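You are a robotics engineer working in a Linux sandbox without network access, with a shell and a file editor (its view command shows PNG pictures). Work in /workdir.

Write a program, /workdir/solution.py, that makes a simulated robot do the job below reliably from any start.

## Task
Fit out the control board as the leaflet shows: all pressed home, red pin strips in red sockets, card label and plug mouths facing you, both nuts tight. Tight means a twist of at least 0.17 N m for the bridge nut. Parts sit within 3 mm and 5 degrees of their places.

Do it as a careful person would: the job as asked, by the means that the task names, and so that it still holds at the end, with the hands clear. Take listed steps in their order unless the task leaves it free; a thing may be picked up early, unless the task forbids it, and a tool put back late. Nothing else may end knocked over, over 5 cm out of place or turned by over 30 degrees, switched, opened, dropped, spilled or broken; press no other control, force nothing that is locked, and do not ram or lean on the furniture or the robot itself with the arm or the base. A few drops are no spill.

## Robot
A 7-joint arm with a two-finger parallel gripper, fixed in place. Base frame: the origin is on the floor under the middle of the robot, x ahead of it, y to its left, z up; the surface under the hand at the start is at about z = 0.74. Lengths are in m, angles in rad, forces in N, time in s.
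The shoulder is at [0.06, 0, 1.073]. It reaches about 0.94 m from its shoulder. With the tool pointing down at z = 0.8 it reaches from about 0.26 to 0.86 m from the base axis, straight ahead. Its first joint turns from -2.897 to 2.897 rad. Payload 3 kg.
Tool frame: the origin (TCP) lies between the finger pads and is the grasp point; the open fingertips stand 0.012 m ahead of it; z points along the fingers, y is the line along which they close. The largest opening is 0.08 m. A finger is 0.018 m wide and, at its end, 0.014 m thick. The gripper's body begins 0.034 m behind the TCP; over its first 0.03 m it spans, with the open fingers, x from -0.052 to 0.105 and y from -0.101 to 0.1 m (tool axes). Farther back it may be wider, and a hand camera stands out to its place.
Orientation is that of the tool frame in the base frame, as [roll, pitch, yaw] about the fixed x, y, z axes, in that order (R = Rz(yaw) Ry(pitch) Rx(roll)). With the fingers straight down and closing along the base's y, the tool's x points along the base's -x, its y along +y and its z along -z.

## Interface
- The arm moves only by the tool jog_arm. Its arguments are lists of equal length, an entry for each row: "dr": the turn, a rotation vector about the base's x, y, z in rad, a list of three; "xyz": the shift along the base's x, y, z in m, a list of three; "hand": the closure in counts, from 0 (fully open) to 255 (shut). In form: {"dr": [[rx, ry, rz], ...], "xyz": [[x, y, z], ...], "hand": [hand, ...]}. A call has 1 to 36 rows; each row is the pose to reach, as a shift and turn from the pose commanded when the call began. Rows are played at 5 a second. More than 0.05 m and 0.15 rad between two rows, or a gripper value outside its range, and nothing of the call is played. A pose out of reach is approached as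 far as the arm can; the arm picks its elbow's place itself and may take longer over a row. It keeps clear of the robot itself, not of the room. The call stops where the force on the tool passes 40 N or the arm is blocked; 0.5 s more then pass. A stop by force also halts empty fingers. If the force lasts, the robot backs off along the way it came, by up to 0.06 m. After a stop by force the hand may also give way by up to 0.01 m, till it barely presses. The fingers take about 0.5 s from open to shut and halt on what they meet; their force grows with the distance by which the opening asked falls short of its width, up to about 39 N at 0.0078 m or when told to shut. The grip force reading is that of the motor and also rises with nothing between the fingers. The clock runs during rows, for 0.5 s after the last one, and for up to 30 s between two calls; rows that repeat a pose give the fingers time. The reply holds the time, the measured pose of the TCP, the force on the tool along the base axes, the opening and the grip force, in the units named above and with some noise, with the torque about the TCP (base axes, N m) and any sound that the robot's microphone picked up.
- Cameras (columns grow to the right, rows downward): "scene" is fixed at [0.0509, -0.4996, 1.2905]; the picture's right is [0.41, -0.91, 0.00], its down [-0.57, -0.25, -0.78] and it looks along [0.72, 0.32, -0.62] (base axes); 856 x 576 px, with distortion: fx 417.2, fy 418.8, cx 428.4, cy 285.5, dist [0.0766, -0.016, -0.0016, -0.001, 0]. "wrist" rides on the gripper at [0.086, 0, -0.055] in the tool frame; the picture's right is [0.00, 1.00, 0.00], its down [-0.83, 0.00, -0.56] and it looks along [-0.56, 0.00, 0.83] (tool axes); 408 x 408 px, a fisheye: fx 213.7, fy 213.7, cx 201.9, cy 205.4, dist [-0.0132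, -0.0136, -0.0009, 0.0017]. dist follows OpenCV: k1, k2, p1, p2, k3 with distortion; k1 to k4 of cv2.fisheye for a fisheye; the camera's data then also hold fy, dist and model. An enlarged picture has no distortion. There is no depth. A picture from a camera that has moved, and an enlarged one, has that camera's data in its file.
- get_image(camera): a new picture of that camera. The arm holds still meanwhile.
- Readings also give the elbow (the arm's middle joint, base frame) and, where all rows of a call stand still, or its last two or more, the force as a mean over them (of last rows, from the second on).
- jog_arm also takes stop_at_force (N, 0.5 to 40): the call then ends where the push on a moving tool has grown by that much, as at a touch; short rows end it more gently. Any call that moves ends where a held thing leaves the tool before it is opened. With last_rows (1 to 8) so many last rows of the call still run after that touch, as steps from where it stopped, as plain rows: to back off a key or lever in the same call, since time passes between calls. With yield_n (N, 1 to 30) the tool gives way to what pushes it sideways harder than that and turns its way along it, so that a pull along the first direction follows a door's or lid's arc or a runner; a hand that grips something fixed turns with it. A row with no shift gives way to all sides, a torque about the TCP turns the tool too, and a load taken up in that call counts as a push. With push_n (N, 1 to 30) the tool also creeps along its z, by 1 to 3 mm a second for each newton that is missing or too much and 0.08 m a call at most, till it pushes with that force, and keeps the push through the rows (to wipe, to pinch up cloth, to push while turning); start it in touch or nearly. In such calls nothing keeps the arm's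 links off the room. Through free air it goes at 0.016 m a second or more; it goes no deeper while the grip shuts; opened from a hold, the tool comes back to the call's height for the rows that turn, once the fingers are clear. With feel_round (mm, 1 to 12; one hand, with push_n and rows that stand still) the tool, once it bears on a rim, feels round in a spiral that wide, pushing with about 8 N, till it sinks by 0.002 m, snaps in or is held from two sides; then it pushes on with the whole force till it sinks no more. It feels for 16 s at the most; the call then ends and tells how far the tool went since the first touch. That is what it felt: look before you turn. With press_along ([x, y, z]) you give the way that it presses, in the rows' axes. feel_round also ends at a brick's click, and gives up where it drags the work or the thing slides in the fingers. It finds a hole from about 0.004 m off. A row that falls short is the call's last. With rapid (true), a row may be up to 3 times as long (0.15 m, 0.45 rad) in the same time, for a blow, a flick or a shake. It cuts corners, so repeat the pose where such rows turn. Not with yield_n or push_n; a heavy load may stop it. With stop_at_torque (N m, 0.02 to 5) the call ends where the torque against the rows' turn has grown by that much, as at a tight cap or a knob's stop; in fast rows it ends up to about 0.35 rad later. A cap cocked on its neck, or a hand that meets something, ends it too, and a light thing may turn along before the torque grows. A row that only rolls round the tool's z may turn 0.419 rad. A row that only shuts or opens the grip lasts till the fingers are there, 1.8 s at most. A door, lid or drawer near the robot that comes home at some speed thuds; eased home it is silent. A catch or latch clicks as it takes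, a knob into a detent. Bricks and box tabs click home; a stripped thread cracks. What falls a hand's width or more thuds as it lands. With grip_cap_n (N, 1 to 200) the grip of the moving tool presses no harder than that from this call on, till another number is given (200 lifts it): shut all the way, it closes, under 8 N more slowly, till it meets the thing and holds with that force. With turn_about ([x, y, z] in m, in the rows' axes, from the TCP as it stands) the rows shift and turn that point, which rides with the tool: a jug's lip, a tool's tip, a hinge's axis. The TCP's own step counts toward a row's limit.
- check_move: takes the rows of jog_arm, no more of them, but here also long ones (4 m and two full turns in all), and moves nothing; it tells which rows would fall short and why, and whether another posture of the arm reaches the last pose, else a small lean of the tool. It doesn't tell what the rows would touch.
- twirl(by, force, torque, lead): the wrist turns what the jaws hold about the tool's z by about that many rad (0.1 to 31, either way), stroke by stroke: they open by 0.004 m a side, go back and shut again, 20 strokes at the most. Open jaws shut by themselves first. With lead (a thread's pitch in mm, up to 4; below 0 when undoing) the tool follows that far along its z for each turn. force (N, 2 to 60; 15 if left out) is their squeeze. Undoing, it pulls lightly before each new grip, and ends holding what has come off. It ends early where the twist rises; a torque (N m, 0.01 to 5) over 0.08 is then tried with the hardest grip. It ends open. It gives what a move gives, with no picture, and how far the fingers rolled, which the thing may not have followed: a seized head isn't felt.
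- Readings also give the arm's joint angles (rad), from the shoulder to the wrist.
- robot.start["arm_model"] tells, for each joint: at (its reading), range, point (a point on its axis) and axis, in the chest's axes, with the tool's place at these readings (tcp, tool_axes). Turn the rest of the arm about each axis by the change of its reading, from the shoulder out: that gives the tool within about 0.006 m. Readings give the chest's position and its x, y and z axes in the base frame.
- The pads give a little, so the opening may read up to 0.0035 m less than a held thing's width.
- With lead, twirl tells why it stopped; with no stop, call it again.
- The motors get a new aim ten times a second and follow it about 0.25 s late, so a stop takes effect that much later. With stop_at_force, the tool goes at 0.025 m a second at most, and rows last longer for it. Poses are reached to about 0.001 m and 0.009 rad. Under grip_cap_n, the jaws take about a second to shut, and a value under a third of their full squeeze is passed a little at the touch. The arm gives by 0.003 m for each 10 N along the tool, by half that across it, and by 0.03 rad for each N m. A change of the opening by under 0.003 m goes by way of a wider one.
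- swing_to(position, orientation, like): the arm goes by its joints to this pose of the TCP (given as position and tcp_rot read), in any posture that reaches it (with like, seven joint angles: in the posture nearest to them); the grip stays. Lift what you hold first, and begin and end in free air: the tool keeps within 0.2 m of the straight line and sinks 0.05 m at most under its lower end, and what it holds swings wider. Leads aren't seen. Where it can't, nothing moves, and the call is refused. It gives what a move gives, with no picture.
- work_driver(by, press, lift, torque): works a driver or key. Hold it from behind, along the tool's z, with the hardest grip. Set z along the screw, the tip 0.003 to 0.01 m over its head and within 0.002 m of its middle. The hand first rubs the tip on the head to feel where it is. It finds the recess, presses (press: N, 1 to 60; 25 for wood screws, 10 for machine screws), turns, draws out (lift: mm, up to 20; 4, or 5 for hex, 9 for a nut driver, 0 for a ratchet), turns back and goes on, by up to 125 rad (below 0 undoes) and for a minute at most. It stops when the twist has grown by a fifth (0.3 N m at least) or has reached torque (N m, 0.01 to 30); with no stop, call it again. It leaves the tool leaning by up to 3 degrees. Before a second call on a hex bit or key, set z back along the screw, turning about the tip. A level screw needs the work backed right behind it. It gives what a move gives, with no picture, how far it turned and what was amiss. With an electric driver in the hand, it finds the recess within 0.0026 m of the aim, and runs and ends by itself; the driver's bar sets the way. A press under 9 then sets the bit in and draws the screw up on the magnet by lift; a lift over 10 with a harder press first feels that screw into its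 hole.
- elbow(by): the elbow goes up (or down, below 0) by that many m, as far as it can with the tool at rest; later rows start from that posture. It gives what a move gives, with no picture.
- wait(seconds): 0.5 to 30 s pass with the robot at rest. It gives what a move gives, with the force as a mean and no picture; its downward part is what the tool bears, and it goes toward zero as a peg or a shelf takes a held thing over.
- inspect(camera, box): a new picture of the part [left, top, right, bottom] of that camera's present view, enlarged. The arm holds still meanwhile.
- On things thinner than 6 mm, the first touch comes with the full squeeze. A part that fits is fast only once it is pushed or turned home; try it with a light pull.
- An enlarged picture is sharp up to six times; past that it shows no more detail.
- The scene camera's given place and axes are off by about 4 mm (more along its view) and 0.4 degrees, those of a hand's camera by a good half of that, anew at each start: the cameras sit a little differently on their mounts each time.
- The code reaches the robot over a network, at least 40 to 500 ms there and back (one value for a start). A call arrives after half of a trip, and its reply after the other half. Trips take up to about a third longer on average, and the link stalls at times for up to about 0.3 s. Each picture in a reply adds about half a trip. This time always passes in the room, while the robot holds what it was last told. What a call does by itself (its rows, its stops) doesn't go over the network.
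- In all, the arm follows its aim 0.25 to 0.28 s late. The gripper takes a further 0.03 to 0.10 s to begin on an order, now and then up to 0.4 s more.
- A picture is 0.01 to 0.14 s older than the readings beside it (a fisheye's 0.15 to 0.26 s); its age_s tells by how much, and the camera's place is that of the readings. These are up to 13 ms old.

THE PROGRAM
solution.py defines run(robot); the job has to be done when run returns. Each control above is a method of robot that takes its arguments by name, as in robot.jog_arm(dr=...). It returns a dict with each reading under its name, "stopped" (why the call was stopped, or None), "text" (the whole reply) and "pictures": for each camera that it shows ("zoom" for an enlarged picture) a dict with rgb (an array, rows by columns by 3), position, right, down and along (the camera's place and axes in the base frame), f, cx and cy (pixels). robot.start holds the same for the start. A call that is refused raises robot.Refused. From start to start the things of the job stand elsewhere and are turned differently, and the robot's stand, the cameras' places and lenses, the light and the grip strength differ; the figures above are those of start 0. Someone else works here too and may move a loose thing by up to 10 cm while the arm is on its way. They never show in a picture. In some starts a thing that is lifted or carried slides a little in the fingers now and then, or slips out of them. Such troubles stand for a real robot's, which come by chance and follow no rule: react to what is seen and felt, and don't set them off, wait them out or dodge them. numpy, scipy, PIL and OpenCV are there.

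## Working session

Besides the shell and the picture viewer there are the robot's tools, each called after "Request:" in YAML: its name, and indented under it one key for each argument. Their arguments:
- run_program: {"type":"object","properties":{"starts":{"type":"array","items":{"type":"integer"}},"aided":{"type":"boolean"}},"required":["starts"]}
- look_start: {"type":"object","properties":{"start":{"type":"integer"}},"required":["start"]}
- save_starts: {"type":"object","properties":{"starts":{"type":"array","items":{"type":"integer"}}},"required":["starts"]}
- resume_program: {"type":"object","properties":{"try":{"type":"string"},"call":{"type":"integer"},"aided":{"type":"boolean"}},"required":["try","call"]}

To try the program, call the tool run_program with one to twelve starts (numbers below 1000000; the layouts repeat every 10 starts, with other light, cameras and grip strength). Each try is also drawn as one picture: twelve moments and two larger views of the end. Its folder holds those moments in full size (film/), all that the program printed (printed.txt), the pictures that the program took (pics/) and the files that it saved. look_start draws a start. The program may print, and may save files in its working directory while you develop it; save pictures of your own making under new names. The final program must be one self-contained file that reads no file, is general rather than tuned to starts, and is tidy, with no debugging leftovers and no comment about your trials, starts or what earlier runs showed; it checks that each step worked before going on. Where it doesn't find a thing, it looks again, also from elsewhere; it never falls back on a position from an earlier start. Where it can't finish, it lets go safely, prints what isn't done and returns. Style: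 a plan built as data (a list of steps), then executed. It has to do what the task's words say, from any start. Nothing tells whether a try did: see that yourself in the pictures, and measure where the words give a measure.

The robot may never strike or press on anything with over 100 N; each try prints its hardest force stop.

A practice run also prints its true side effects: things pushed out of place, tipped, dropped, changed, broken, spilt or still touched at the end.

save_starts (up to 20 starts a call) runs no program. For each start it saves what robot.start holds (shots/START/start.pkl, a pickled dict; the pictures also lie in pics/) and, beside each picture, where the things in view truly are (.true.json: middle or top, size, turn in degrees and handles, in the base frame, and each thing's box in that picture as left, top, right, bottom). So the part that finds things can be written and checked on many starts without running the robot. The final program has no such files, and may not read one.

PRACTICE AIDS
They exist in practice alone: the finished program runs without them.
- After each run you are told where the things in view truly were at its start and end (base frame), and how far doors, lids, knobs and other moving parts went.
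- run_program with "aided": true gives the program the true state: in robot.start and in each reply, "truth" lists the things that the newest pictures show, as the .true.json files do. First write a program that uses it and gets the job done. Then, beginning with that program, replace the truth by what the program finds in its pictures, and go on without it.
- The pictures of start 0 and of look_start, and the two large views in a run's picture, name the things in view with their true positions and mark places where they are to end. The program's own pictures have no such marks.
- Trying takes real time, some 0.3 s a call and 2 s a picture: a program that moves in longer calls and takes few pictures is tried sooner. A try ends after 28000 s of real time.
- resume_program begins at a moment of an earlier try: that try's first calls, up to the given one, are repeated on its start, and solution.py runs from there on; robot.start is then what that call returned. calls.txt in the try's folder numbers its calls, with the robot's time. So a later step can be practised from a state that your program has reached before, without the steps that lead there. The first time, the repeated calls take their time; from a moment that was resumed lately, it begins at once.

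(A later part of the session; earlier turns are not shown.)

Request:
run_program:
  starts: [3,24,28,20,21,25,26,29]
  aided: true

```text
start 3: the program ran to its end; ended at 288 s after 169 calls; force stops 0; side effects: none; picture: runs/034_start3/film.png
truly, at the start (base frame, m): control board middle [0.669, -0.003, 0.77], turned -86.0 degrees; fan bridge middle [0.518, 0.321, 0.758], turned -28.0 degrees; blue stepper driver middle [0.555, 0.147, 0.751], turned 0.0 degrees; blue stepper driver middle [0.737, 0.301, 0.758], turned -132.0 degrees; blue stepper driver middle [0.784, 0.09, 0.751], turned -14.0 degrees; blue stepper driver middle [0.675, 0.459, 0.751], turned 69.0 degrees; gold stepper driver middle [0.555, -0.01, 0.751], turned -131.0 degrees; gold stepper driver middle [0.558, 0.107, 0.751], turned 117.0 degrees; red fuse middle [0.624, -0.208, 0.746], turned 70.0 degrees; blue fuse middle [0.451, -0.244, 0.742], turned 139.0 degrees; terminal plug middle [0.768, -0.228, 0.755], turned -75.0 degrees; terminal plug middle [0.504, -0.305, 0.751], turned -27.0 degrees; terminal plug middle [0.622, -0.249, 0.755], turned 33.0 degrees; plug-in relay middle [0.403, -0.327, 0.755], turned -146.0 degrees; radio module middle [0.633, -0.475, 0.748], turned 4.0 degrees; memory card middle [0.582, -0.317, 0.76], turned -90.0 degrees
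truly, at the end (base frame, m): control board middle [0.669, -0.003, 0.77], turned -86.0 degrees; fan bridge middle [0.523, 0.322, 0.758], turned -27.0 degrees; blue stepper driver middle [0.555, 0.145, 0.751], turned 1.0 degrees; blue stepper driver middle [0.704, 0.075, 0.765], turned -86.0 degrees; blue stepper driver middle [0.784, 0.09, 0.751], turned -14.0 degrees; blue stepper driver middle [0.675, 0.459, 0.751], turned 69.0 degrees; gold stepper driver middle [0.555, -0.01, 0.751], turned -131.0 degrees; gold stepper driver middle [0.558, 0.107, 0.751], turned 117.0 degrees; red fuse middle [0.624, -0.208, 0.746], turned 70.0 degrees; blue fuse middle [0.451, -0.244, 0.742], turned 139.0 degrees; terminal plug middle [0.768, -0.228, 0.755], turned -75.0 degrees; terminal plug middle [0.504, -0.305, 0.751], turned -27.0 degrees; terminal plug middle [0.622, -0.249, 0.755], turned 33.0 degrees; plug-in relay middle [0.403, -0.327, 0.755], turned -146.0 degrees; radio module middle [0.633, -0.475, 0.748], turned 4.0 degrees; memory card middle [0.582, -0.317, 0.76], turned -90.0 degrees
blue driver: it is caught in its tray
blue driver: the arm fell short
step True
362 MB 288 s 17 cpu 96 pics

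start 24: the program ran to its end; ended at 716 s after 356 calls; force stops 0; side effects: none; picture: runs/034_start24/film.png
truly, at the start (base frame, m): control board middle [0.684, 0.051, 0.77], turned -90.0 degrees; fan bridge middle [0.546, 0.304, 0.76], turned -87.0 degrees; blue stepper driver middle [0.735, 0.231, 0.755], turned 53.0 degrees; blue stepper driver middle [0.867, 0.355, 0.751], turned 33.0 degrees; blue stepper driver middle [0.82, 0.323, 0.751], turned -42.0 degrees; blue stepper driver middle [0.702, 0.536, 0.751], turned 61.0 degrees; gold stepper driver middle [0.536, 0.111, 0.751], turned 140.0 degrees; gold stepper driver middle [0.687, 0.296, 0.755], turned -143.0 degrees; red fuse middle [0.731, -0.09, 0.742], turned 96.0 degrees; blue fuse middle [0.505, 0.012, 0.742], turned -122.0 degrees; yellow fuse middle [0.546, -0.055, 0.742], turned -34.0 degrees; terminal plug middle [0.438, -0.015, 0.751], turned 130.0 degrees; terminal plug middle [0.617, -0.143, 0.75], turned -92.0 degrees; terminal plug middle [0.678, -0.144, 0.755], turned -120.0 degrees; plug-in relay middle [0.648, -0.409, 0.748], turned -178.0 degrees; radio module middle [0.478, -0.39, 0.748], turned -71.0 degrees
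truly, at the end (base frame, m): control board middle [0.684, 0.051, 0.77], turned -90.0 degrees; fan bridge middle [0.546, 0.304, 0.76], turned -87.0 degrees; blue stepper driver middle [0.735, 0.231, 0.755], turned 53.0 degrees; blue stepper driver middle [0.82, 0.323, 0.751], turned -42.0 degrees; blue stepper driver middle [0.702, 0.536, 0.751], turned 61.0 degrees; gold stepper driver middle [0.536, 0.111, 0.751], turned 140.0 degrees; gold stepper driver middle [0.687, 0.296, 0.755], turned -143.0 degrees; red fuse middle [0.731, -0.09, 0.742], turned 96.0 degrees; blue fuse middle [0.505, 0.012, 0.742], turned -122.0 degrees; yellow fuse middle [0.546, -0.055, 0.742], turned -34.0 degrees; terminal plug middle [0.438, -0.015, 0.751], turned 130.0 degrees; terminal plug middle [0.617, -0.143, 0.75], turned -92.0 degrees; terminal plug middle [0.679, -0.144, 0.755], turned -119.0 degrees; plug-in relay middle [0.648, -0.409, 0.748], turned -178.0 degrees; radio module middle [0.478, -0.39, 0.748], turned -71.0 degrees; memory card middle [0.682, -0.037, 0.768], turned 90.0 degrees
memory card: it doesn't sit right
solution.py:2663: UserWarning: Gimbal lock detected. Setting third angle to zero since it is not possible to uniquely determine all angles.
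  log('MOVE', showmove(r))
True
342 MB 716 s 22 cpu 112 pics

start 28: the program ran to its end; ended at 757 s after 422 calls; force stops 0; side effects: none; picture: runs/034_start28/film.png
truly, at the start (base frame, m): control board middle [0.633, 0.094, 0.77], turned -86.0 degrees; fan bridge middle [0.537, 0.381, 0.759], turned -119.0 degrees; blue stepper driver middle [0.747, 0.344, 0.755], turned 68.0 degrees; blue stepper driver middle [0.44, 0.139, 0.751], turned 72.0 degrees; blue stepper driver middle [0.758, 0.146, 0.751], turned 72.0 degrees; blue stepper driver middle [0.765, 0.304, 0.755], turned 114.0 degrees; gold stepper driver middle [0.66, 0.277, 0.755], turned -19.0 degrees; gold stepper driver middle [0.462, 0.234, 0.751], turned 109.0 degrees; red fuse middle [0.551, -0.295, 0.746], turned 98.0 degrees; blue fuse middle [0.703, -0.112, 0.746], turned -119.0 degrees; yellow fuse middle [0.771, 0.107, 0.742], turned 6.0 degrees; terminal plug middle [0.457, -0.095, 0.751], turned -42.0 degrees; terminal plug middle [0.873, -0.23, 0.751], turned 42.0 degrees; terminal plug middle [0.707, -0.357, 0.751], turned 95.0 degrees; plug-in relay middle [0.8, -0.179, 0.755], turned -114.0 degrees; radio module middle [0.41, -0.073, 0.748], turned 152.0 degrees
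truly, at the end (base frame, m): control board middle [0.633, 0.094, 0.77], turned -86.0 degrees; fan bridge middle [0.537, 0.381, 0.759], turned -119.0 degrees; blue stepper driver middle [0.44, 0.139, 0.751], turned 72.0 degrees; blue stepper driver middle [0.758, 0.146, 0.751], turned 72.0 degrees; gold stepper driver middle [0.462, 0.234, 0.751], turned 109.0 degrees; red fuse middle [0.554, -0.296, 0.746], turned 102.0 degrees; blue fuse middle [0.7, -0.107, 0.746], turned -117.0 degrees; yellow fuse middle [0.771, 0.107, 0.742], turned 6.0 degrees; terminal plug middle [0.457, -0.095, 0.751], turned -42.0 degrees; terminal plug middle [0.873, -0.23, 0.751], turned 42.0 degrees; terminal plug middle [0.707, -0.357, 0.751], turned 95.0 degrees; plug-in relay middle [0.8, -0.179, 0.755], turned -114.0 degrees; radio module middle [0.41, -0.073, 0.748], turned 152.0 degrees; memory card middle [0.638, 0.006, 0.768], turned -86.0 degrees; memory stick middle [0.594, -0.004, 0.772], turned 94.0 degrees; bridge nut middle [0.786, -0.371, 0.746], turned -128.0 degrees
memory stick: the memory stick isn't where it was
True
memory card: the memory card doesn't go in
solution.py:2663: UserWarning: Gimbal lock detected. Setting third angle to zero since it is not possible to uniquely determine all angles.
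  log('MOVE', showmove(r))
True
361 MB 757 s 31 cpu 140 pics

start 20: the program ran to its end; ended at 454 s after 190 calls; force stops 0; side effects: none; picture: runs/034_start20/film.png
truly, at the start (base frame, m): control board middle [0.656, 0.012, 0.77], turned -86.0 degrees; fan bridge middle [0.581, 0.283, 0.761], turned -90.0 degrees; blue stepper driver middle [0.41, 0.199, 0.751], turned -41.0 degrees; blue stepper driver middle [0.881, 0.336, 0.751], turned 78.0 degrees; blue stepper driver middle [0.473, 0.019, 0.751], turned 152.0 degrees; blue stepper driver middle [0.634, 0.207, 0.755], turned 162.0 degrees; gold stepper driver middle [0.433, 0.237, 0.751], turned 89.0 degrees; gold stepper driver middle [0.865, 0.287, 0.751], turned -120.0 degrees; red fuse middle [0.48, -0.031, 0.742], turned 152.0 degrees; blue fuse middle [0.734, -0.468, 0.742], turned -102.0 degrees; yellow fuse middle [0.723, -0.147, 0.742], turned 52.0 degrees; terminal plug middle [0.549, -0.486, 0.751], turned 134.0 degrees; terminal plug middle [0.851, -0.255, 0.751], turned 130.0 degrees; terminal plug middle [0.556, -0.205, 0.755], turned 89.0 degrees; plug-in relay middle [0.441, -0.206, 0.755], turned 69.0 degrees; radio module middle [0.523, 0.099, 0.748], turned -159.0 degrees
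truly, at the end (base frame, m): control board middle [0.656, 0.011, 0.77], turned -87.0 degrees; fan bridge middle [0.696, 0.014, 0.79], turned 94.0 degrees; blue stepper driver middle [0.41, 0.199, 0.751], turned -41.0 degrees; blue stepper driver middle [0.473, 0.019, 0.751], turned 152.0 degrees; blue stepper driver middle [0.634, 0.207, 0.755], turned 162.0 degrees; gold stepper driver middle [0.433, 0.237, 0.751], turned 89.0 degrees; gold stepper driver middle [0.865, 0.287, 0.751], turned -120.0 degrees; red fuse middle [0.48, -0.031, 0.742], turned 152.0 degrees; blue fuse middle [0.734, -0.468, 0.742], turned -102.0 degrees; yellow fuse middle [0.723, -0.147, 0.742], turned 52.0 degrees; terminal plug middle [0.549, -0.486, 0.751], turned 134.0 degrees; terminal plug middle [0.851, -0.255, 0.751], turned 130.0 degrees; terminal plug middle [0.556, -0.205, 0.755], turned 89.0 degrees; plug-in relay middle [0.441, -0.206, 0.755], turned 69.0 degrees; radio module middle [0.523, 0.099, 0.748], turned -159.0 degrees; memory card middle [0.582, -0.317, 0.76], turned -90.0 degrees
222 MB 453 s 6 cpu 58 pics

start 21: the program ran to its end; ended at 508 s after 202 calls; force stops 0; side effects: none; picture: runs/034_start21/film.png
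truly, at the start (base frame, m): control board middle [0.646, 0.061, 0.77], turned -92.0 degrees; fan bridge middle [0.581, 0.333, 0.761], turned -90.0 degrees; blue stepper driver middle [0.829, 0.296, 0.751], turned 89.0 degrees; blue stepper driver middle [0.768, -0.011, 0.751], turned -17.0 degrees; blue stepper driver middle [0.531, 0.112, 0.751], turned -144.0 degrees; blue stepper driver middle [0.395, 0.245, 0.751], turned 150.0 degrees; gold stepper driver middle [0.754, 0.471, 0.751], turned -13.0 degrees; gold stepper driver middle [0.507, 0.424, 0.75], turned -161.0 degrees; red fuse middle [0.476, -0.273, 0.742], turned -118.0 degrees; blue fuse middle [0.708, -0.241, 0.746], turned -67.0 degrees; yellow fuse middle [0.542, -0.14, 0.746], turned 93.0 degrees; terminal plug middle [0.472, 0.083, 0.751], turned -174.0 degrees; terminal plug middle [0.479, -0.008, 0.751], turned 103.0 degrees; terminal plug middle [0.77, -0.074, 0.751], turned 33.0 degrees; plug-in relay middle [0.79, -0.309, 0.755], turned -64.0 degrees; radio module middle [0.732, -0.42, 0.748], turned -138.0 degrees
truly, at the end (base frame, m): control board middle [0.647, 0.06, 0.77], turned -92.0 degrees; fan bridge middle [0.687, 0.059, 0.79], turned 87.0 degrees; blue stepper driver middle [0.829, 0.296, 0.751], turned 89.0 degrees; blue stepper driver middle [0.768, -0.011, 0.751], turned -17.0 degrees; blue stepper driver middle [0.531, 0.112, 0.751], turned -144.0 degrees; blue stepper driver middle [0.395, 0.245, 0.751], turned 150.0 degrees; gold stepper driver middle [0.754, 0.471, 0.751], turned -13.0 degrees; gold stepper driver middle [0.507, 0.424, 0.75], turned -161.0 degrees; red fuse middle [0.476, -0.273, 0.742], turned -118.0 degrees; blue fuse middle [0.708, -0.241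, 0.746], turned -67.0 degrees; yellow fuse middle [0.542, -0.14, 0.746], turned 93.0 degrees; terminal plug middle [0.472, 0.083, 0.751], turned -174.0 degrees; terminal plug middle [0.479, -0.008, 0.751], turned 103.0 degrees; terminal plug middle [0.77, -0.074, 0.751], turned 33.0 degrees; plug-in relay middle [0.79, -0.309, 0.755], turned -64.0 degrees; radio module middle [0.732, -0.42, 0.748], turned -138.0 degrees
223 MB 508 s 7 cpu 58 pics

start 25: the program ran to its end; ended at 431 s after 188 calls; force stops 0; side effects: none; picture: runs/034_start25/film.png
truly, at the start (base frame, m): control board middle [0.662, 0.053, 0.77], turned 88.0 degrees; fan bridge middle [0.518, 0.411, 0.759], turned -45.0 degrees; blue stepper driver middle [0.453, 0.206, 0.751], turned -79.0 degrees; blue stepper driver middle [0.809, 0.287, 0.751], turned 172.0 degrees; blue stepper driver middle [0.747, 0.441, 0.755], turned 73.0 degrees; blue stepper driver middle [0.653, 0.398, 0.751], turned -160.0 degrees; gold stepper driver middle [0.784, 0.195, 0.751], turned 125.0 degrees; gold stepper driver middle [0.849, 0.357, 0.751], turned 159.0 degrees; red fuse middle [0.534, 0.032, 0.742], turned 158.0 degrees; blue fuse middle [0.55, -0.384, 0.742], turned -179.0 degrees; yellow fuse middle [0.791, -0.224, 0.742], turned -175.0 degrees; terminal plug middle [0.541, -0.336, 0.755], turned -80.0 degrees; terminal plug middle [0.46, -0.017, 0.751], turned 19.0 degrees; terminal plug middle [0.614, -0.265, 0.755], turned -53.0 degrees; plug-in relay middle [0.511, -0.189, 0.755], turned -29.0 degrees; radio module middle [0.732, -0.327, 0.752], turned -91.0 degrees
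truly, at the end (base frame, m): control board middle [0.661, 0.053, 0.77], turned 88.0 degrees; fan bridge middle [0.621, 0.054, 0.79], turned -92.0 degrees; blue stepper driver middle [0.453, 0.206, 0.751], turned -79.0 degrees; blue stepper driver middle [0.809, 0.287, 0.751], turned 172.0 degrees; blue stepper driver middle [0.747, 0.441, 0.755], turned 73.0 degrees; blue stepper driver middle [0.653, 0.398, 0.751], turned -160.0 degrees; gold stepper driver middle [0.784, 0.195, 0.751], turned 125.0 degrees; red fuse middle [0.534, 0.032, 0.742], turned 158.0 degrees; blue fuse middle [0.55, -0.384, 0.742], turned -179.0 degrees; yellow fuse middle [0.791, -0.224, 0.742], turned -175.0 degrees; terminal plug middle [0.541, -0.336, 0.755], turned -80.0 degrees; terminal plug middle [0.46, -0.017, 0.751], turned 19.0 degrees; terminal plug middle [0.614, -0.265, 0.755], turned -53.0 degrees; plug-in relay middle [0.511, -0.189, 0.755], turned -29.0 degrees; radio module middle [0.732, -0.327, 0.752], turned -91.0 degrees; memory card middle [0.583, -0.272, 0.76], turned -90.0 degrees
222 MB 430 s 6 cpu 57 pics

start 26: the program ran to its end; ended at 753 s after 339 calls; force stops 1, the hardest at 40 N; side effects: none; picture: runs/034_start26/film.png
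truly, at the start (base frame, m): control board middle [0.519, -0.033, 0.77], turned 4.0 degrees; fan bridge middle [0.506, 0.216, 0.754], turned -89.0 degrees; blue stepper driver middle [0.83, 0.312, 0.751], turned 131.0 degrees; blue stepper driver middle [0.742, -0.007, 0.751], turned 14.0 degrees; blue stepper driver middle [0.749, 0.114, 0.751], turned -155.0 degrees; blue stepper driver middle [0.718, 0.166, 0.757], turned -22.0 degrees; gold stepper driver middle [0.594, 0.234, 0.755], turned -134.0 degrees; gold stepper driver middle [0.622, 0.375, 0.755], turned -173.0 degrees; red fuse middle [0.719, 0.051, 0.742], turned 98.0 degrees; blue fuse middle [0.767, -0.245, 0.742], turned -173.0 degrees; yellow fuse middle [0.718, -0.147, 0.742], turned -94.0 degrees; terminal plug middle [0.523, -0.38, 0.755], turned -57.0 degrees; terminal plug middle [0.659, 0.08, 0.751], turned -112.0 degrees; terminal plug middle [0.667, -0.307, 0.755], turned 176.0 degrees; plug-in relay middle [0.64, 0.125, 0.755], turned -41.0 degrees; radio module middle [0.512, -0.235, 0.753], turned 104.0 degrees
truly, at the end (base frame, m): control board middle [0.461, 0.013, 0.77], turned 9.0 degrees; fan bridge middle [0.455, 0.052, 0.79], turned -171.0 degrees; blue stepper driver middle [0.83, 0.312, 0.751], turned 131.0 degrees; blue stepper driver middle [0.742, -0.007, 0.751], turned 14.0 degrees; blue stepper driver middle [0.749, 0.114, 0.751], turned -155.0 degrees; blue stepper driver middle [0.718, 0.166, 0.757], turned -22.0 degrees; gold stepper driver middle [0.594, 0.234, 0.755], turned -134.0 degrees; gold stepper driver middle [0.622, 0.375, 0.755], turned -173.0 degrees; red fuse middle [0.719, 0.051, 0.742], turned 98.0 degrees; blue fuse middle [0.767, -0.245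, 0.742], turned -173.0 degrees; yellow fuse middle [0.718, -0.147, 0.742], turned -94.0 degrees; terminal plug middle [0.523, -0.38, 0.755], turned -57.0 degrees; terminal plug middle [0.659, 0.08, 0.751], turned -112.0 degrees; terminal plug middle [0.667, -0.307, 0.755], turned 176.0 degrees; plug-in relay middle [0.64, 0.125, 0.755], turned -41.0 degrees; radio module middle [0.512, -0.235, 0.753], turned 104.0 degrees
nut: stopped in row 1: the force on the tool passed its limit at 40 N (the readings are from after the stop); the commanded pose is now the measured one
nut: the board isn't where it was
nut: the board isn't where it was
SKIPPED nut
348 MB 752 s 209 cpu 152 pics

start 29: the program ran to its end; ended at 801 s after 397 calls; force stops 0; side effects: none; picture: runs/034_start29/film.png
truly, at the start (base frame, m): control board middle [0.661, 0.048, 0.77], turned -90.0 degrees; fan bridge middle [0.469, 0.402, 0.747], turned -98.0 degrees; blue stepper driver middle [0.728, 0.435, 0.755], turned -22.0 degrees; blue stepper driver middle [0.568, 0.356, 0.755], turned 66.0 degrees; blue stepper driver middle [0.66, 0.345, 0.755], turned 91.0 degrees; blue stepper driver middle [0.716, 0.393, 0.755], turned 77.0 degrees; gold stepper driver middle [0.655, 0.383, 0.755], turned 97.0 degrees; gold stepper driver middle [0.495, 0.087, 0.751], turned 136.0 degrees; red fuse middle [0.865, -0.275, 0.742], turned 24.0 degrees; blue fuse middle [0.536, -0.29, 0.75], turned 91.0 degrees; yellow fuse middle [0.694, -0.277, 0.746], turned -83.0 degrees; terminal plug middle [0.618, -0.138, 0.755], turned -69.0 degrees; terminal plug middle [0.559, 0.054, 0.751], turned 92.0 degrees; terminal plug middle [0.771, -0.076, 0.751], turned 61.0 degrees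; plug-in relay middle [0.508, -0.131, 0.755], turned 153.0 degrees; radio module middle [0.745, -0.388, 0.75], turned -4.0 degrees
truly, at the end (base frame, m): control board middle [0.683, 0.048, 0.77], turned -103.0 degrees; fan bridge middle [0.722, 0.04, 0.79], turned 77.0 degrees; blue stepper driver middle [0.728, 0.435, 0.755], turned -22.0 degrees; blue stepper driver middle [0.569, 0.356, 0.755], turned 66.0 degrees; blue stepper driver middle [0.66, 0.345, 0.755], turned 91.0 degrees; blue stepper driver middle [0.717, 0.393, 0.755], turned 77.0 degrees; gold stepper driver middle [0.656, 0.383, 0.755], turned 97.0 degrees; gold stepper driver middle [0.495, 0.087, 0.751], turned 136.0 degrees; red fuse middle [0.865, -0.275, 0.742], turned 24.0 degrees; blue fuse middle [0.536, -0.29, 0.75], turned 91.0 degrees; yellow fuse middle [0.694, -0.277, 0.746], turned -83.0 degrees; terminal plug middle [0.618, -0.138, 0.755], turned -69.0 degrees; terminal plug middle [0.559, 0.054, 0.751], turned 92.0 degrees; terminal plug middle [0.771, -0.076, 0.751], turned 61.0 degrees; plug-in relay middle [0.508, -0.131, 0.755], turned 153.0 degrees; radio module middle [0.745, -0.388, 0.75], turned -4.0 degrees
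fan bridge: the grip on the fan bridge failed
fan bridge: stopped in row 9: the held thing left the tool; the commanded pose is now the measured one
nut: the board isn't where it was
Traceback (most recent call last):
  File "solution.py", line 2696, in run
    try: _run(Spy(robot))
         ~~~~^^^^^^^^^^^^
  File "solution.py", line 2804, in _run
    Handler.tighten = probe; job.carry_out(PLAN[16]); job.carry_out(PLAN[17])
                                                      ~~~~~~~~~~~~~^^^^^^^^^^
  File "solution.py", line 2489, in carry_out
    if self.advance(step):
       ~~~~~~~~~~~~^^^^^^
  File "solution.py", line 2750, in advance
    try: return _advance(self, step)
                ~~~~~~~~^^^^^^^^^^^^
  File "solution.py", line 2516, in advance
    things, seat = self.candidates(step), self.seat(step)
                   ~~~~~~~~~~~~~~~^^^^^^
  File "solution.py", line 2503, in candidates
    self.lookout.survey(self.hints)
    ~~~~~~~~~~~~~~~~~~~^^^^^^^^^^^^
  File "solution.py", line 2617, in new
    try: r = old(self, *a, **k)
             ~~~^^^^^^^^^^^^^^^
  File "solution.py", line 1652, in survey
    wide, tiles = self.sweep()
                  ~~~~~~~~~~^^
  File "solution.py", line 2617, in new
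    try: r = old(self, *a, **k)
             ~~~^^^^^^^^^^^^^^^
  File "solution.py", line 1576, in sweep
    self.arm.travel(next(filter(self.roomy, stops), stops[-1]))
    ~~~~~~~~~~~~~~~^^^^^^^^^^^^^^^^^^^^^^^^^^^^^^^^^^^^^^^^^^^^
  File "solution.py", line 2617, in new
    try: r = old(self, *a, **k)
             ~~~^^^^^^^^^^^^^^^
  File "solution.py", line 1494, in travel
    stopped = self.jog(out)
  File "solution.py", line 1400, in jog
    reply = self.robot.jog_arm(
  File "solution.py", line 2691, in g
    if r.get('clock', 0) > DEV.get('limit', 1e9): raise SystemExit('time limit')
                                                  ^^^^^^^^^^^^^^^^^^^^^^^^^^^^^^
SystemExit: time limit
335 MB 796 s 23 cpu 127 pics
```

```bash
cd /workdir; ls; ls runs | tail -20; wc -l src/*.py
```

```text
ba.py
ba7.py
cal0.npy
cal0f.npy
dev.py
dims.py
err0.npy
err0b.npy
exp1.py
exp2.py
exp2b.py
exp2c.py
fitparts.py
hooks.py
kin.py
lib0.py
meas.py
mk.sh
mock.py
mon.sh
mont.py
off.py
old
pics
runs
shots
solution.py
src
start0
t_a.py
t_arm.py
t_b.py
t_c.py
t_jam.py
t_survey.py
t_touch.py
tools
truth.pkl
032_start43
032_start53
032_start63
032_start73
033_start20
033_start21
033_start22
033_start24
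033_start26
033_start28
033_start29
033_start3
034_start20
034_start21
034_start24
034_start25
034_start26
034_start28
034_start29
034_start3
   272 src/10_geometry.py
   182 src/20_models.py
   423 src/30_view.py
   177 src/40_survey.py
   192 src/45_world.py
   265 src/50_arm.py
   267 src/55_look.py
   368 src/60_plan.py
   288 src/70_hands.py
   162 src/90_job.py
  2596 total
```

```bash
cd /workdir; for s in 20 21 25 26 29; do echo "== $s"; grep -E "PROBE|TROUBLE|twirl|=== STEP" runs/034_start$s/log.txt | cut -c1-330; done
```

```text
== 20
   0.0   1.1 p37 === STEP 16 fan bridge
  65.7   3.8 p44 === STEP 17 nut
 107.4   4.8 p46  twirl {'by': 25, 'force': 30, 'torque': 0.25, 'lead': 1} z 64.3 19.373 7 [0.0, -0.04, 0.0] q7 2.00  None
 176.5   4.9 p46  twirl {'by': 25, 'force': 30, 'torque': 0.25, 'lead': 1} z 59.8 17.994 8 [0.02, 0.01, -0.01] q7 1.13  the twist at the wrist rose to the torque asked for
 279.8   4.9 p47 PROBE 0 zero [-0.01, 0.02, -0.02] g 28.9 [0.16, 0.06, 0.25, 0.13, 0.22, 0.1, 0.22, 0.16, 0.25, 0.17, 0.06, 0.01] [-87.0] [-87.0] [ 2.2  2.3 -0. ] None
 309.1   5.1 p48 PROBE 1 zero [0.0, -0.01, 0.0] g 29.3 [0.16, 0.03, 0.18, 0.1, 0.24, 0.09, 0.31, 0.18, 0.22, 0.12, 0.04, -0.02] [-87.0] [-86.0] [ 2.6  0.6 -0.1] None
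 329.7   5.1 p49 PROBE 2 zero [0.02, 0.01, -0.03] g 28.3 [3, 'stopped in row 3: the torque grew by the', -0.11, 0.01, -0.02, 0.03, 0.06] [-86.0] [-86.0] [-0.3 -0.2  0.3] None
 356.0   5.2 p50 PROBE 3 zero [0.03, -0.01, 0.0] g 28.5 [0.04, 0.35, 0.09, 0.3, 0.11, 0.28, 0.11, 0.11, 0.22, 0.01, -0.01, -0.02] [-87.0] [-86.0] [0.8 2.8 0.8] None
 385.0   5.3 p51 PROBE 4 zero [-0.01, 0.05, 0.01] g 29.0 [0.21, 0.12, 0.27, 0.09, 0.18, 0.19, 0.11, 0.14, 0.0, 0.11, 0.14, 0.08] [-87.0] [-86.0] [2.8 1.1 0.4] None
 405.8   5.3 p52 PROBE 5 zero [-0.02, 0.02, 0.0] g 28.8 [6, 'stopped in row 3: the torque grew by the', -0.11, -0.03, 0.06, -0.05, 0.0] [-86.0] [-86.0] [0.1 0.  0.2] None
 432.2   5.4 p53 PROBE 6 zero [0.0, 0.01, -0.02] g 29.0 [0.1, 0.27, 0.06, 0.27, 0.2, 0.15, 0.19, -0.01, 0.23, 0.02, -0.04, -0.05] [-87.0] [-87.0] [2.3 3.5 0.1] None
== 21
   0.0   1.2 p37 === STEP 16 fan bridge
  82.4   4.3 p44 === STEP 17 nut
 137.8   5.4 p46  twirl {'by': 25, 'force': 30, 'torque': 0.25, 'lead': 1} z 69.4 19.722 7 [0.01, -0.02, 0.01] q7 2.01  None
 208.0   5.4 p46  twirl {'by': 25, 'force': 30, 'torque': 0.25, 'lead': 1} z 60.8 18.012 8 [0.04, 0.0, -0.01] q7 0.63  the twist at the wrist rose to the torque asked for
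 310.2   5.6 p47 PROBE 0 zero [0.04, 0.0, -0.02] g 25.2 [0.03, 0.18, 0.13, 0.14, 0.12, -0.02, 0.18, 0.04, 0.25, 0.03, -0.09, 0.01] [-92.0] [-92.0] [3.4 2.2 0.2] None
 340.9   5.6 p48 PROBE 1 zero [-0.02, -0.04, -0.04] g 25.5 [0.05, 0.2, 0.1, 0.2, 0.11, 0.14, 0.03, 0.08, 0.1, 0.02, -0.03, -0.06] [-92.0] [-92.0] [2.3 2.4 1.2] None
 362.3   5.7 p49 PROBE 2 zero [-0.02, 0.03, 0.0] g 24.6 [2, 'stopped in row 2: the torque grew by the', 0.01, -0.07, -0.04, -0.04, 0.12] [-92.0] [-92.0] [-0.9 -1.3  0.2] None
 389.9   5.8 p50 PROBE 3 zero [-0.02, -0.01, 0.02] g 24.6 [0.23, 0.12, 0.06, 0.13, 0.05, 0.18, 0.06, 0.21, -0.02, 0.17, 0.11, 0.11] [-92.0] [-92.0] [ 4.1 -0.1  1.3] None
 420.8   5.9 p51 PROBE 4 zero [-0.05, 0.02, -0.02] g 23.9 [0.09, 0.16, 0.08, 0.15, 0.14, 0.01, 0.18, 0.0, 0.21, 0.09, 0.0, -0.03] [-92.0] [-92.0] [2.6 3.3 0. ] None
 450.0   5.9 p52 PROBE 5 zero [0.02, 0.02, 0.01] g 25.6 [127, 'None', 0.2, 0.1, 0.03, 0.08, 0.04] [-93.0] [-92.0] [3.  1.3 0.8] None
 480.4   6.0 p53 PROBE 6 zero [0.01, 0.01, -0.01] g 25.3 [0.06, 0.01, 0.04, -0.03, 0.16, -0.06, 0.2, 0.09, 0.33, 0.08, -0.02, -0.04] [-92.0] [-92.0] [2.3 2.6 0.5] None
== 25
   0.0   1.1 p36 === STEP 16 fan bridge
  54.9   4.0 p43 === STEP 17 nut
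  90.2   5.0 p45  twirl {'by': 25, 'force': 30, 'torque': 0.25, 'lead': 1} z 65.0 19.722 7 [-0.01, 0.0, -0.01] q7 2.01  None
 154.4   5.0 p45  twirl {'by': 25, 'force': 30, 'torque': 0.25, 'lead': 1} z 62.0 17.977 8 [-0.01, -0.05, -0.01] q7 0.71  the twist at the wrist rose to the torque asked for
 256.8   5.1 p46 PROBE 0 zero [-0.01, 0.0, 0.03] g 25.7 [0.06, -0.04, 0.2, -0.06, 0.21, -0.02, 0.26, 0.11, 0.21, 0.11, 0.0, -0.02] [88.0] [88.0] [0.8 1.1 0.4] None
 284.4   5.2 p47 PROBE 1 zero [0.01, -0.03, 0.01] g 26.2 [0.16, 0.08, 0.08, -0.06, 0.18, 0.07, 0.05, 0.09, 0.22, 0.05, 0.02, -0.02] [88.0] [88.0] [-3.9 -1.   1.1] None
 303.8   5.3 p48 PROBE 2 zero [-0.01, 0.03, 0.0] g 25.5 [1, 'stopped in row 2: the torque grew by the', 0.03, 0.1, 0.18, 0.01, -0.03] [88.0] [88.0] [-1.   0.1  0.3] None
 328.0   5.4 p49 PROBE 3 zero [0.01, -0.01, 0.03] g 26.1 [0.0, 0.13, 0.02, 0.17, 0.06, 0.29, 0.12, 0.35, 0.15, 0.17, 0.09, 0.06] [88.0] [88.0] [ 0.  -2.2  0.2] None
 355.4   5.4 p50 PROBE 4 zero [-0.01, -0.01, -0.02] g 25.9 [0.13, -0.05, 0.14, 0.05, 0.24, 0.1, 0.3, -0.02, 0.16, 0.12, -0.01, -0.04] [88.0] [88.0] [-0.4 -2.1  0.4] None
 374.6   5.5 p51 PROBE 5 zero [0.0, 0.0, -0.01] g 26.0 [3, 'stopped in row 3: the torque grew by the', -0.03, -0.07, 0.08, -0.12, -0.03] [88.0] [88.0] [-0.3  0.6  0.3] None
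 399.1   5.6 p52 PROBE 6 zero [-0.02, 0.0, 0.0] g 26.1 [-0.05, 0.19, 0.07, 0.19, 0.06, 0.3, 0.11, 0.14, 0.12, 0.07, -0.06, -0.05] [88.0] [88.0] [ 0.3 -0.5  0.2] None
== 26
   0.0   1.2 p36 === STEP 16 fan bridge
 121.5   6.0 p48 === STEP 17 nut
 158.8   6.7 p50  twirl {'by': 25, 'force': 30, 'torque': 0.25, 'lead': 1} z 65.0 21.118 7 [0.0, -0.01, 0.01] q7 1.99  None
 222.1   6.8 p50  twirl {'by': 25, 'force': 30, 'torque': 0.25, 'lead': 1} z 61.6 16.057 6 [-0.03, 0.04, -0.01] q7 2.09  None
 313.5   6.9 p51 PROBE 0 zero [0.01, 0.0, 0.02] g 28.0 [0.04, 0.12, 0.25, 0.15, 0.22, 0.29, 0.18, 0.23, 0.08, 0.01, 0.0, 0.02] [4.0] [-2.0] [-0.2 -0.3  0. ] None
 344.3   6.9 p52 PROBE 1 zero [-0.23, -0.27, -0.27] g 26.4 [0.01, -0.01, -0.01, 0.04, 0.1, 0.03, 0.02, 0.01, 0.03, 0.02, 0.03, 0.09] [1.0] [2.0] [-3.7  2.1 -1.5] None
 345.8   6.9 p52 STEP TROUBLE stopped in row 1: the force on the tool passed its limit at 40 N (the readings are from after the stop); the commanded pose is now the measured one
 426.4  12.4 p80 TROUBLE in examine the board isn't where it was s-500 e0.43 c0.48 l3904 dinf
 426.4  12.4 p80 TROUBLE in survey the board isn't where it was
 426.4  12.4 p80 STEP TROUBLE the board isn't where it was
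 505.0  17.7 p108 TROUBLE in examine the board isn't where it was s-302 e0.43 c0.49 l3593 dinf
 505.0  17.7 p108 TROUBLE in survey the board isn't where it was
 505.0  17.7 p108 STEP TROUBLE the board isn't where it was
== 29
   0.0   1.2 p36 === STEP 16 fan bridge
  92.7   4.8 p46 TROUBLE in grip the grip on the fan bridge failed s1504 e0.94 c0.95 l553 dinf
  92.7   4.8 p46 TROUBLE in take the grip on the fan bridge failed s1504 e0.94 c0.95 l553 dinf
  92.7   4.8 p46 STEP TROUBLE the grip on the fan bridge failed
 188.6  11.1 p75 TROUBLE in travel stopped in row 9: the held thing left the tool; the commanded pose is now the measured one
 188.6  11.1 p75 TROUBLE in slip_in stopped in row 9: the held thing left the tool; the commanded pose is now the measured one s1498 e0.93 c0.94 l556 dinf
 188.6  11.1 p75 STEP TROUBLE stopped in row 9: the held thing left the tool; the commanded pose is now the measured one
 329.2  17.7 p106 === STEP 17 nut
 431.1  21.1 p111  twirl {'by': 25, 'force': 30, 'torque': 0.25, 'lead': 1} z 66.5 19.199 7 [0.0, -0.02, 0.01] q7 1.99  None
 500.1  21.2 p111  twirl {'by': 25, 'force': 30, 'torque': 0.25, 'lead': 1} z 62.1 18.85 7 [-0.02, -0.01, -0.03] q7 1.98  None
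 597.7  21.3 p112 PROBE 0 zero [0.03, -0.03, 0.01] g 20.5 [0.17, 0.13, 0.1, 0.2, 0.18, 0.05, 0.28, 0.2, 0.01, -0.01, -0.02, 0.01] [-91.0] [-93.0] [-0.1  0.4 -0.1] None
 626.8  21.3 p113 PROBE 1 zero [-0.36, -0.36, -0.39] g 20.1 [0.0, 0.03, -0.01, 0.0, -0.04, 0.01, 0.02, 0.03, 0.01, 0.0, 0.0, -0.01] [-100.0] [-100.0] [-0.   0.2  0.1] None
 652.3  21.4 p114 PROBE 2 zero [0.0, 0.0, -0.01] g 20.7 [128, 'None', 0.02, 0.02, -0.02, -0.02, 0.0] [-103.0] [-103.0] [-0.2  0.2  0.1] None
 680.4  21.5 p115 PROBE 3 zero [0.0, 0.02, -0.01] g 20.5 [-0.03, -0.04, 0.01, -0.03, -0.02, 0.03, 0.01, 0.03, -0.01, -0.01, -0.01, 0.02] [-103.0] [-103.0] [-0.2  0.2 -0.1] None
 708.8  21.5 p116 PROBE 4 zero [-0.01, 0.01, -0.03] g 20.4 [0.0, 0.01, -0.02, 0.0, -0.03, -0.02, -0.01, -0.03, 0.02, -0.05, 0.03, 0.01] [-103.0] [-103.0] [ 0.2 -0.1  0.3] None
 735.1  21.6 p117 PROBE 5 zero [-0.02, -0.01, 0.02] g 20.4 [128, 'None', 0.03, -0.02, -0.01, 0.01, 0.02] [-103.0] [-103.0] [-0.1  0.1 -0.1] None
 762.9  21.6 p118 PROBE 6 zero [-0.01, -0.01, -0.02] g 20.4 [-0.02, -0.01, 0.0, -0.02, 0.04, -0.02, 0.01, 0.02, 0.01, 0.02, 0.02, 0.04] [-103.0] [-103.0] [ 0.  0. -0.] None
 781.6  22.4 p122 TROUBLE in examine the board isn't where it was s553 e0.26 c0.57 l3603 dinf
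 781.6  22.4 p122 STEP TROUBLE the board isn't where it was
```

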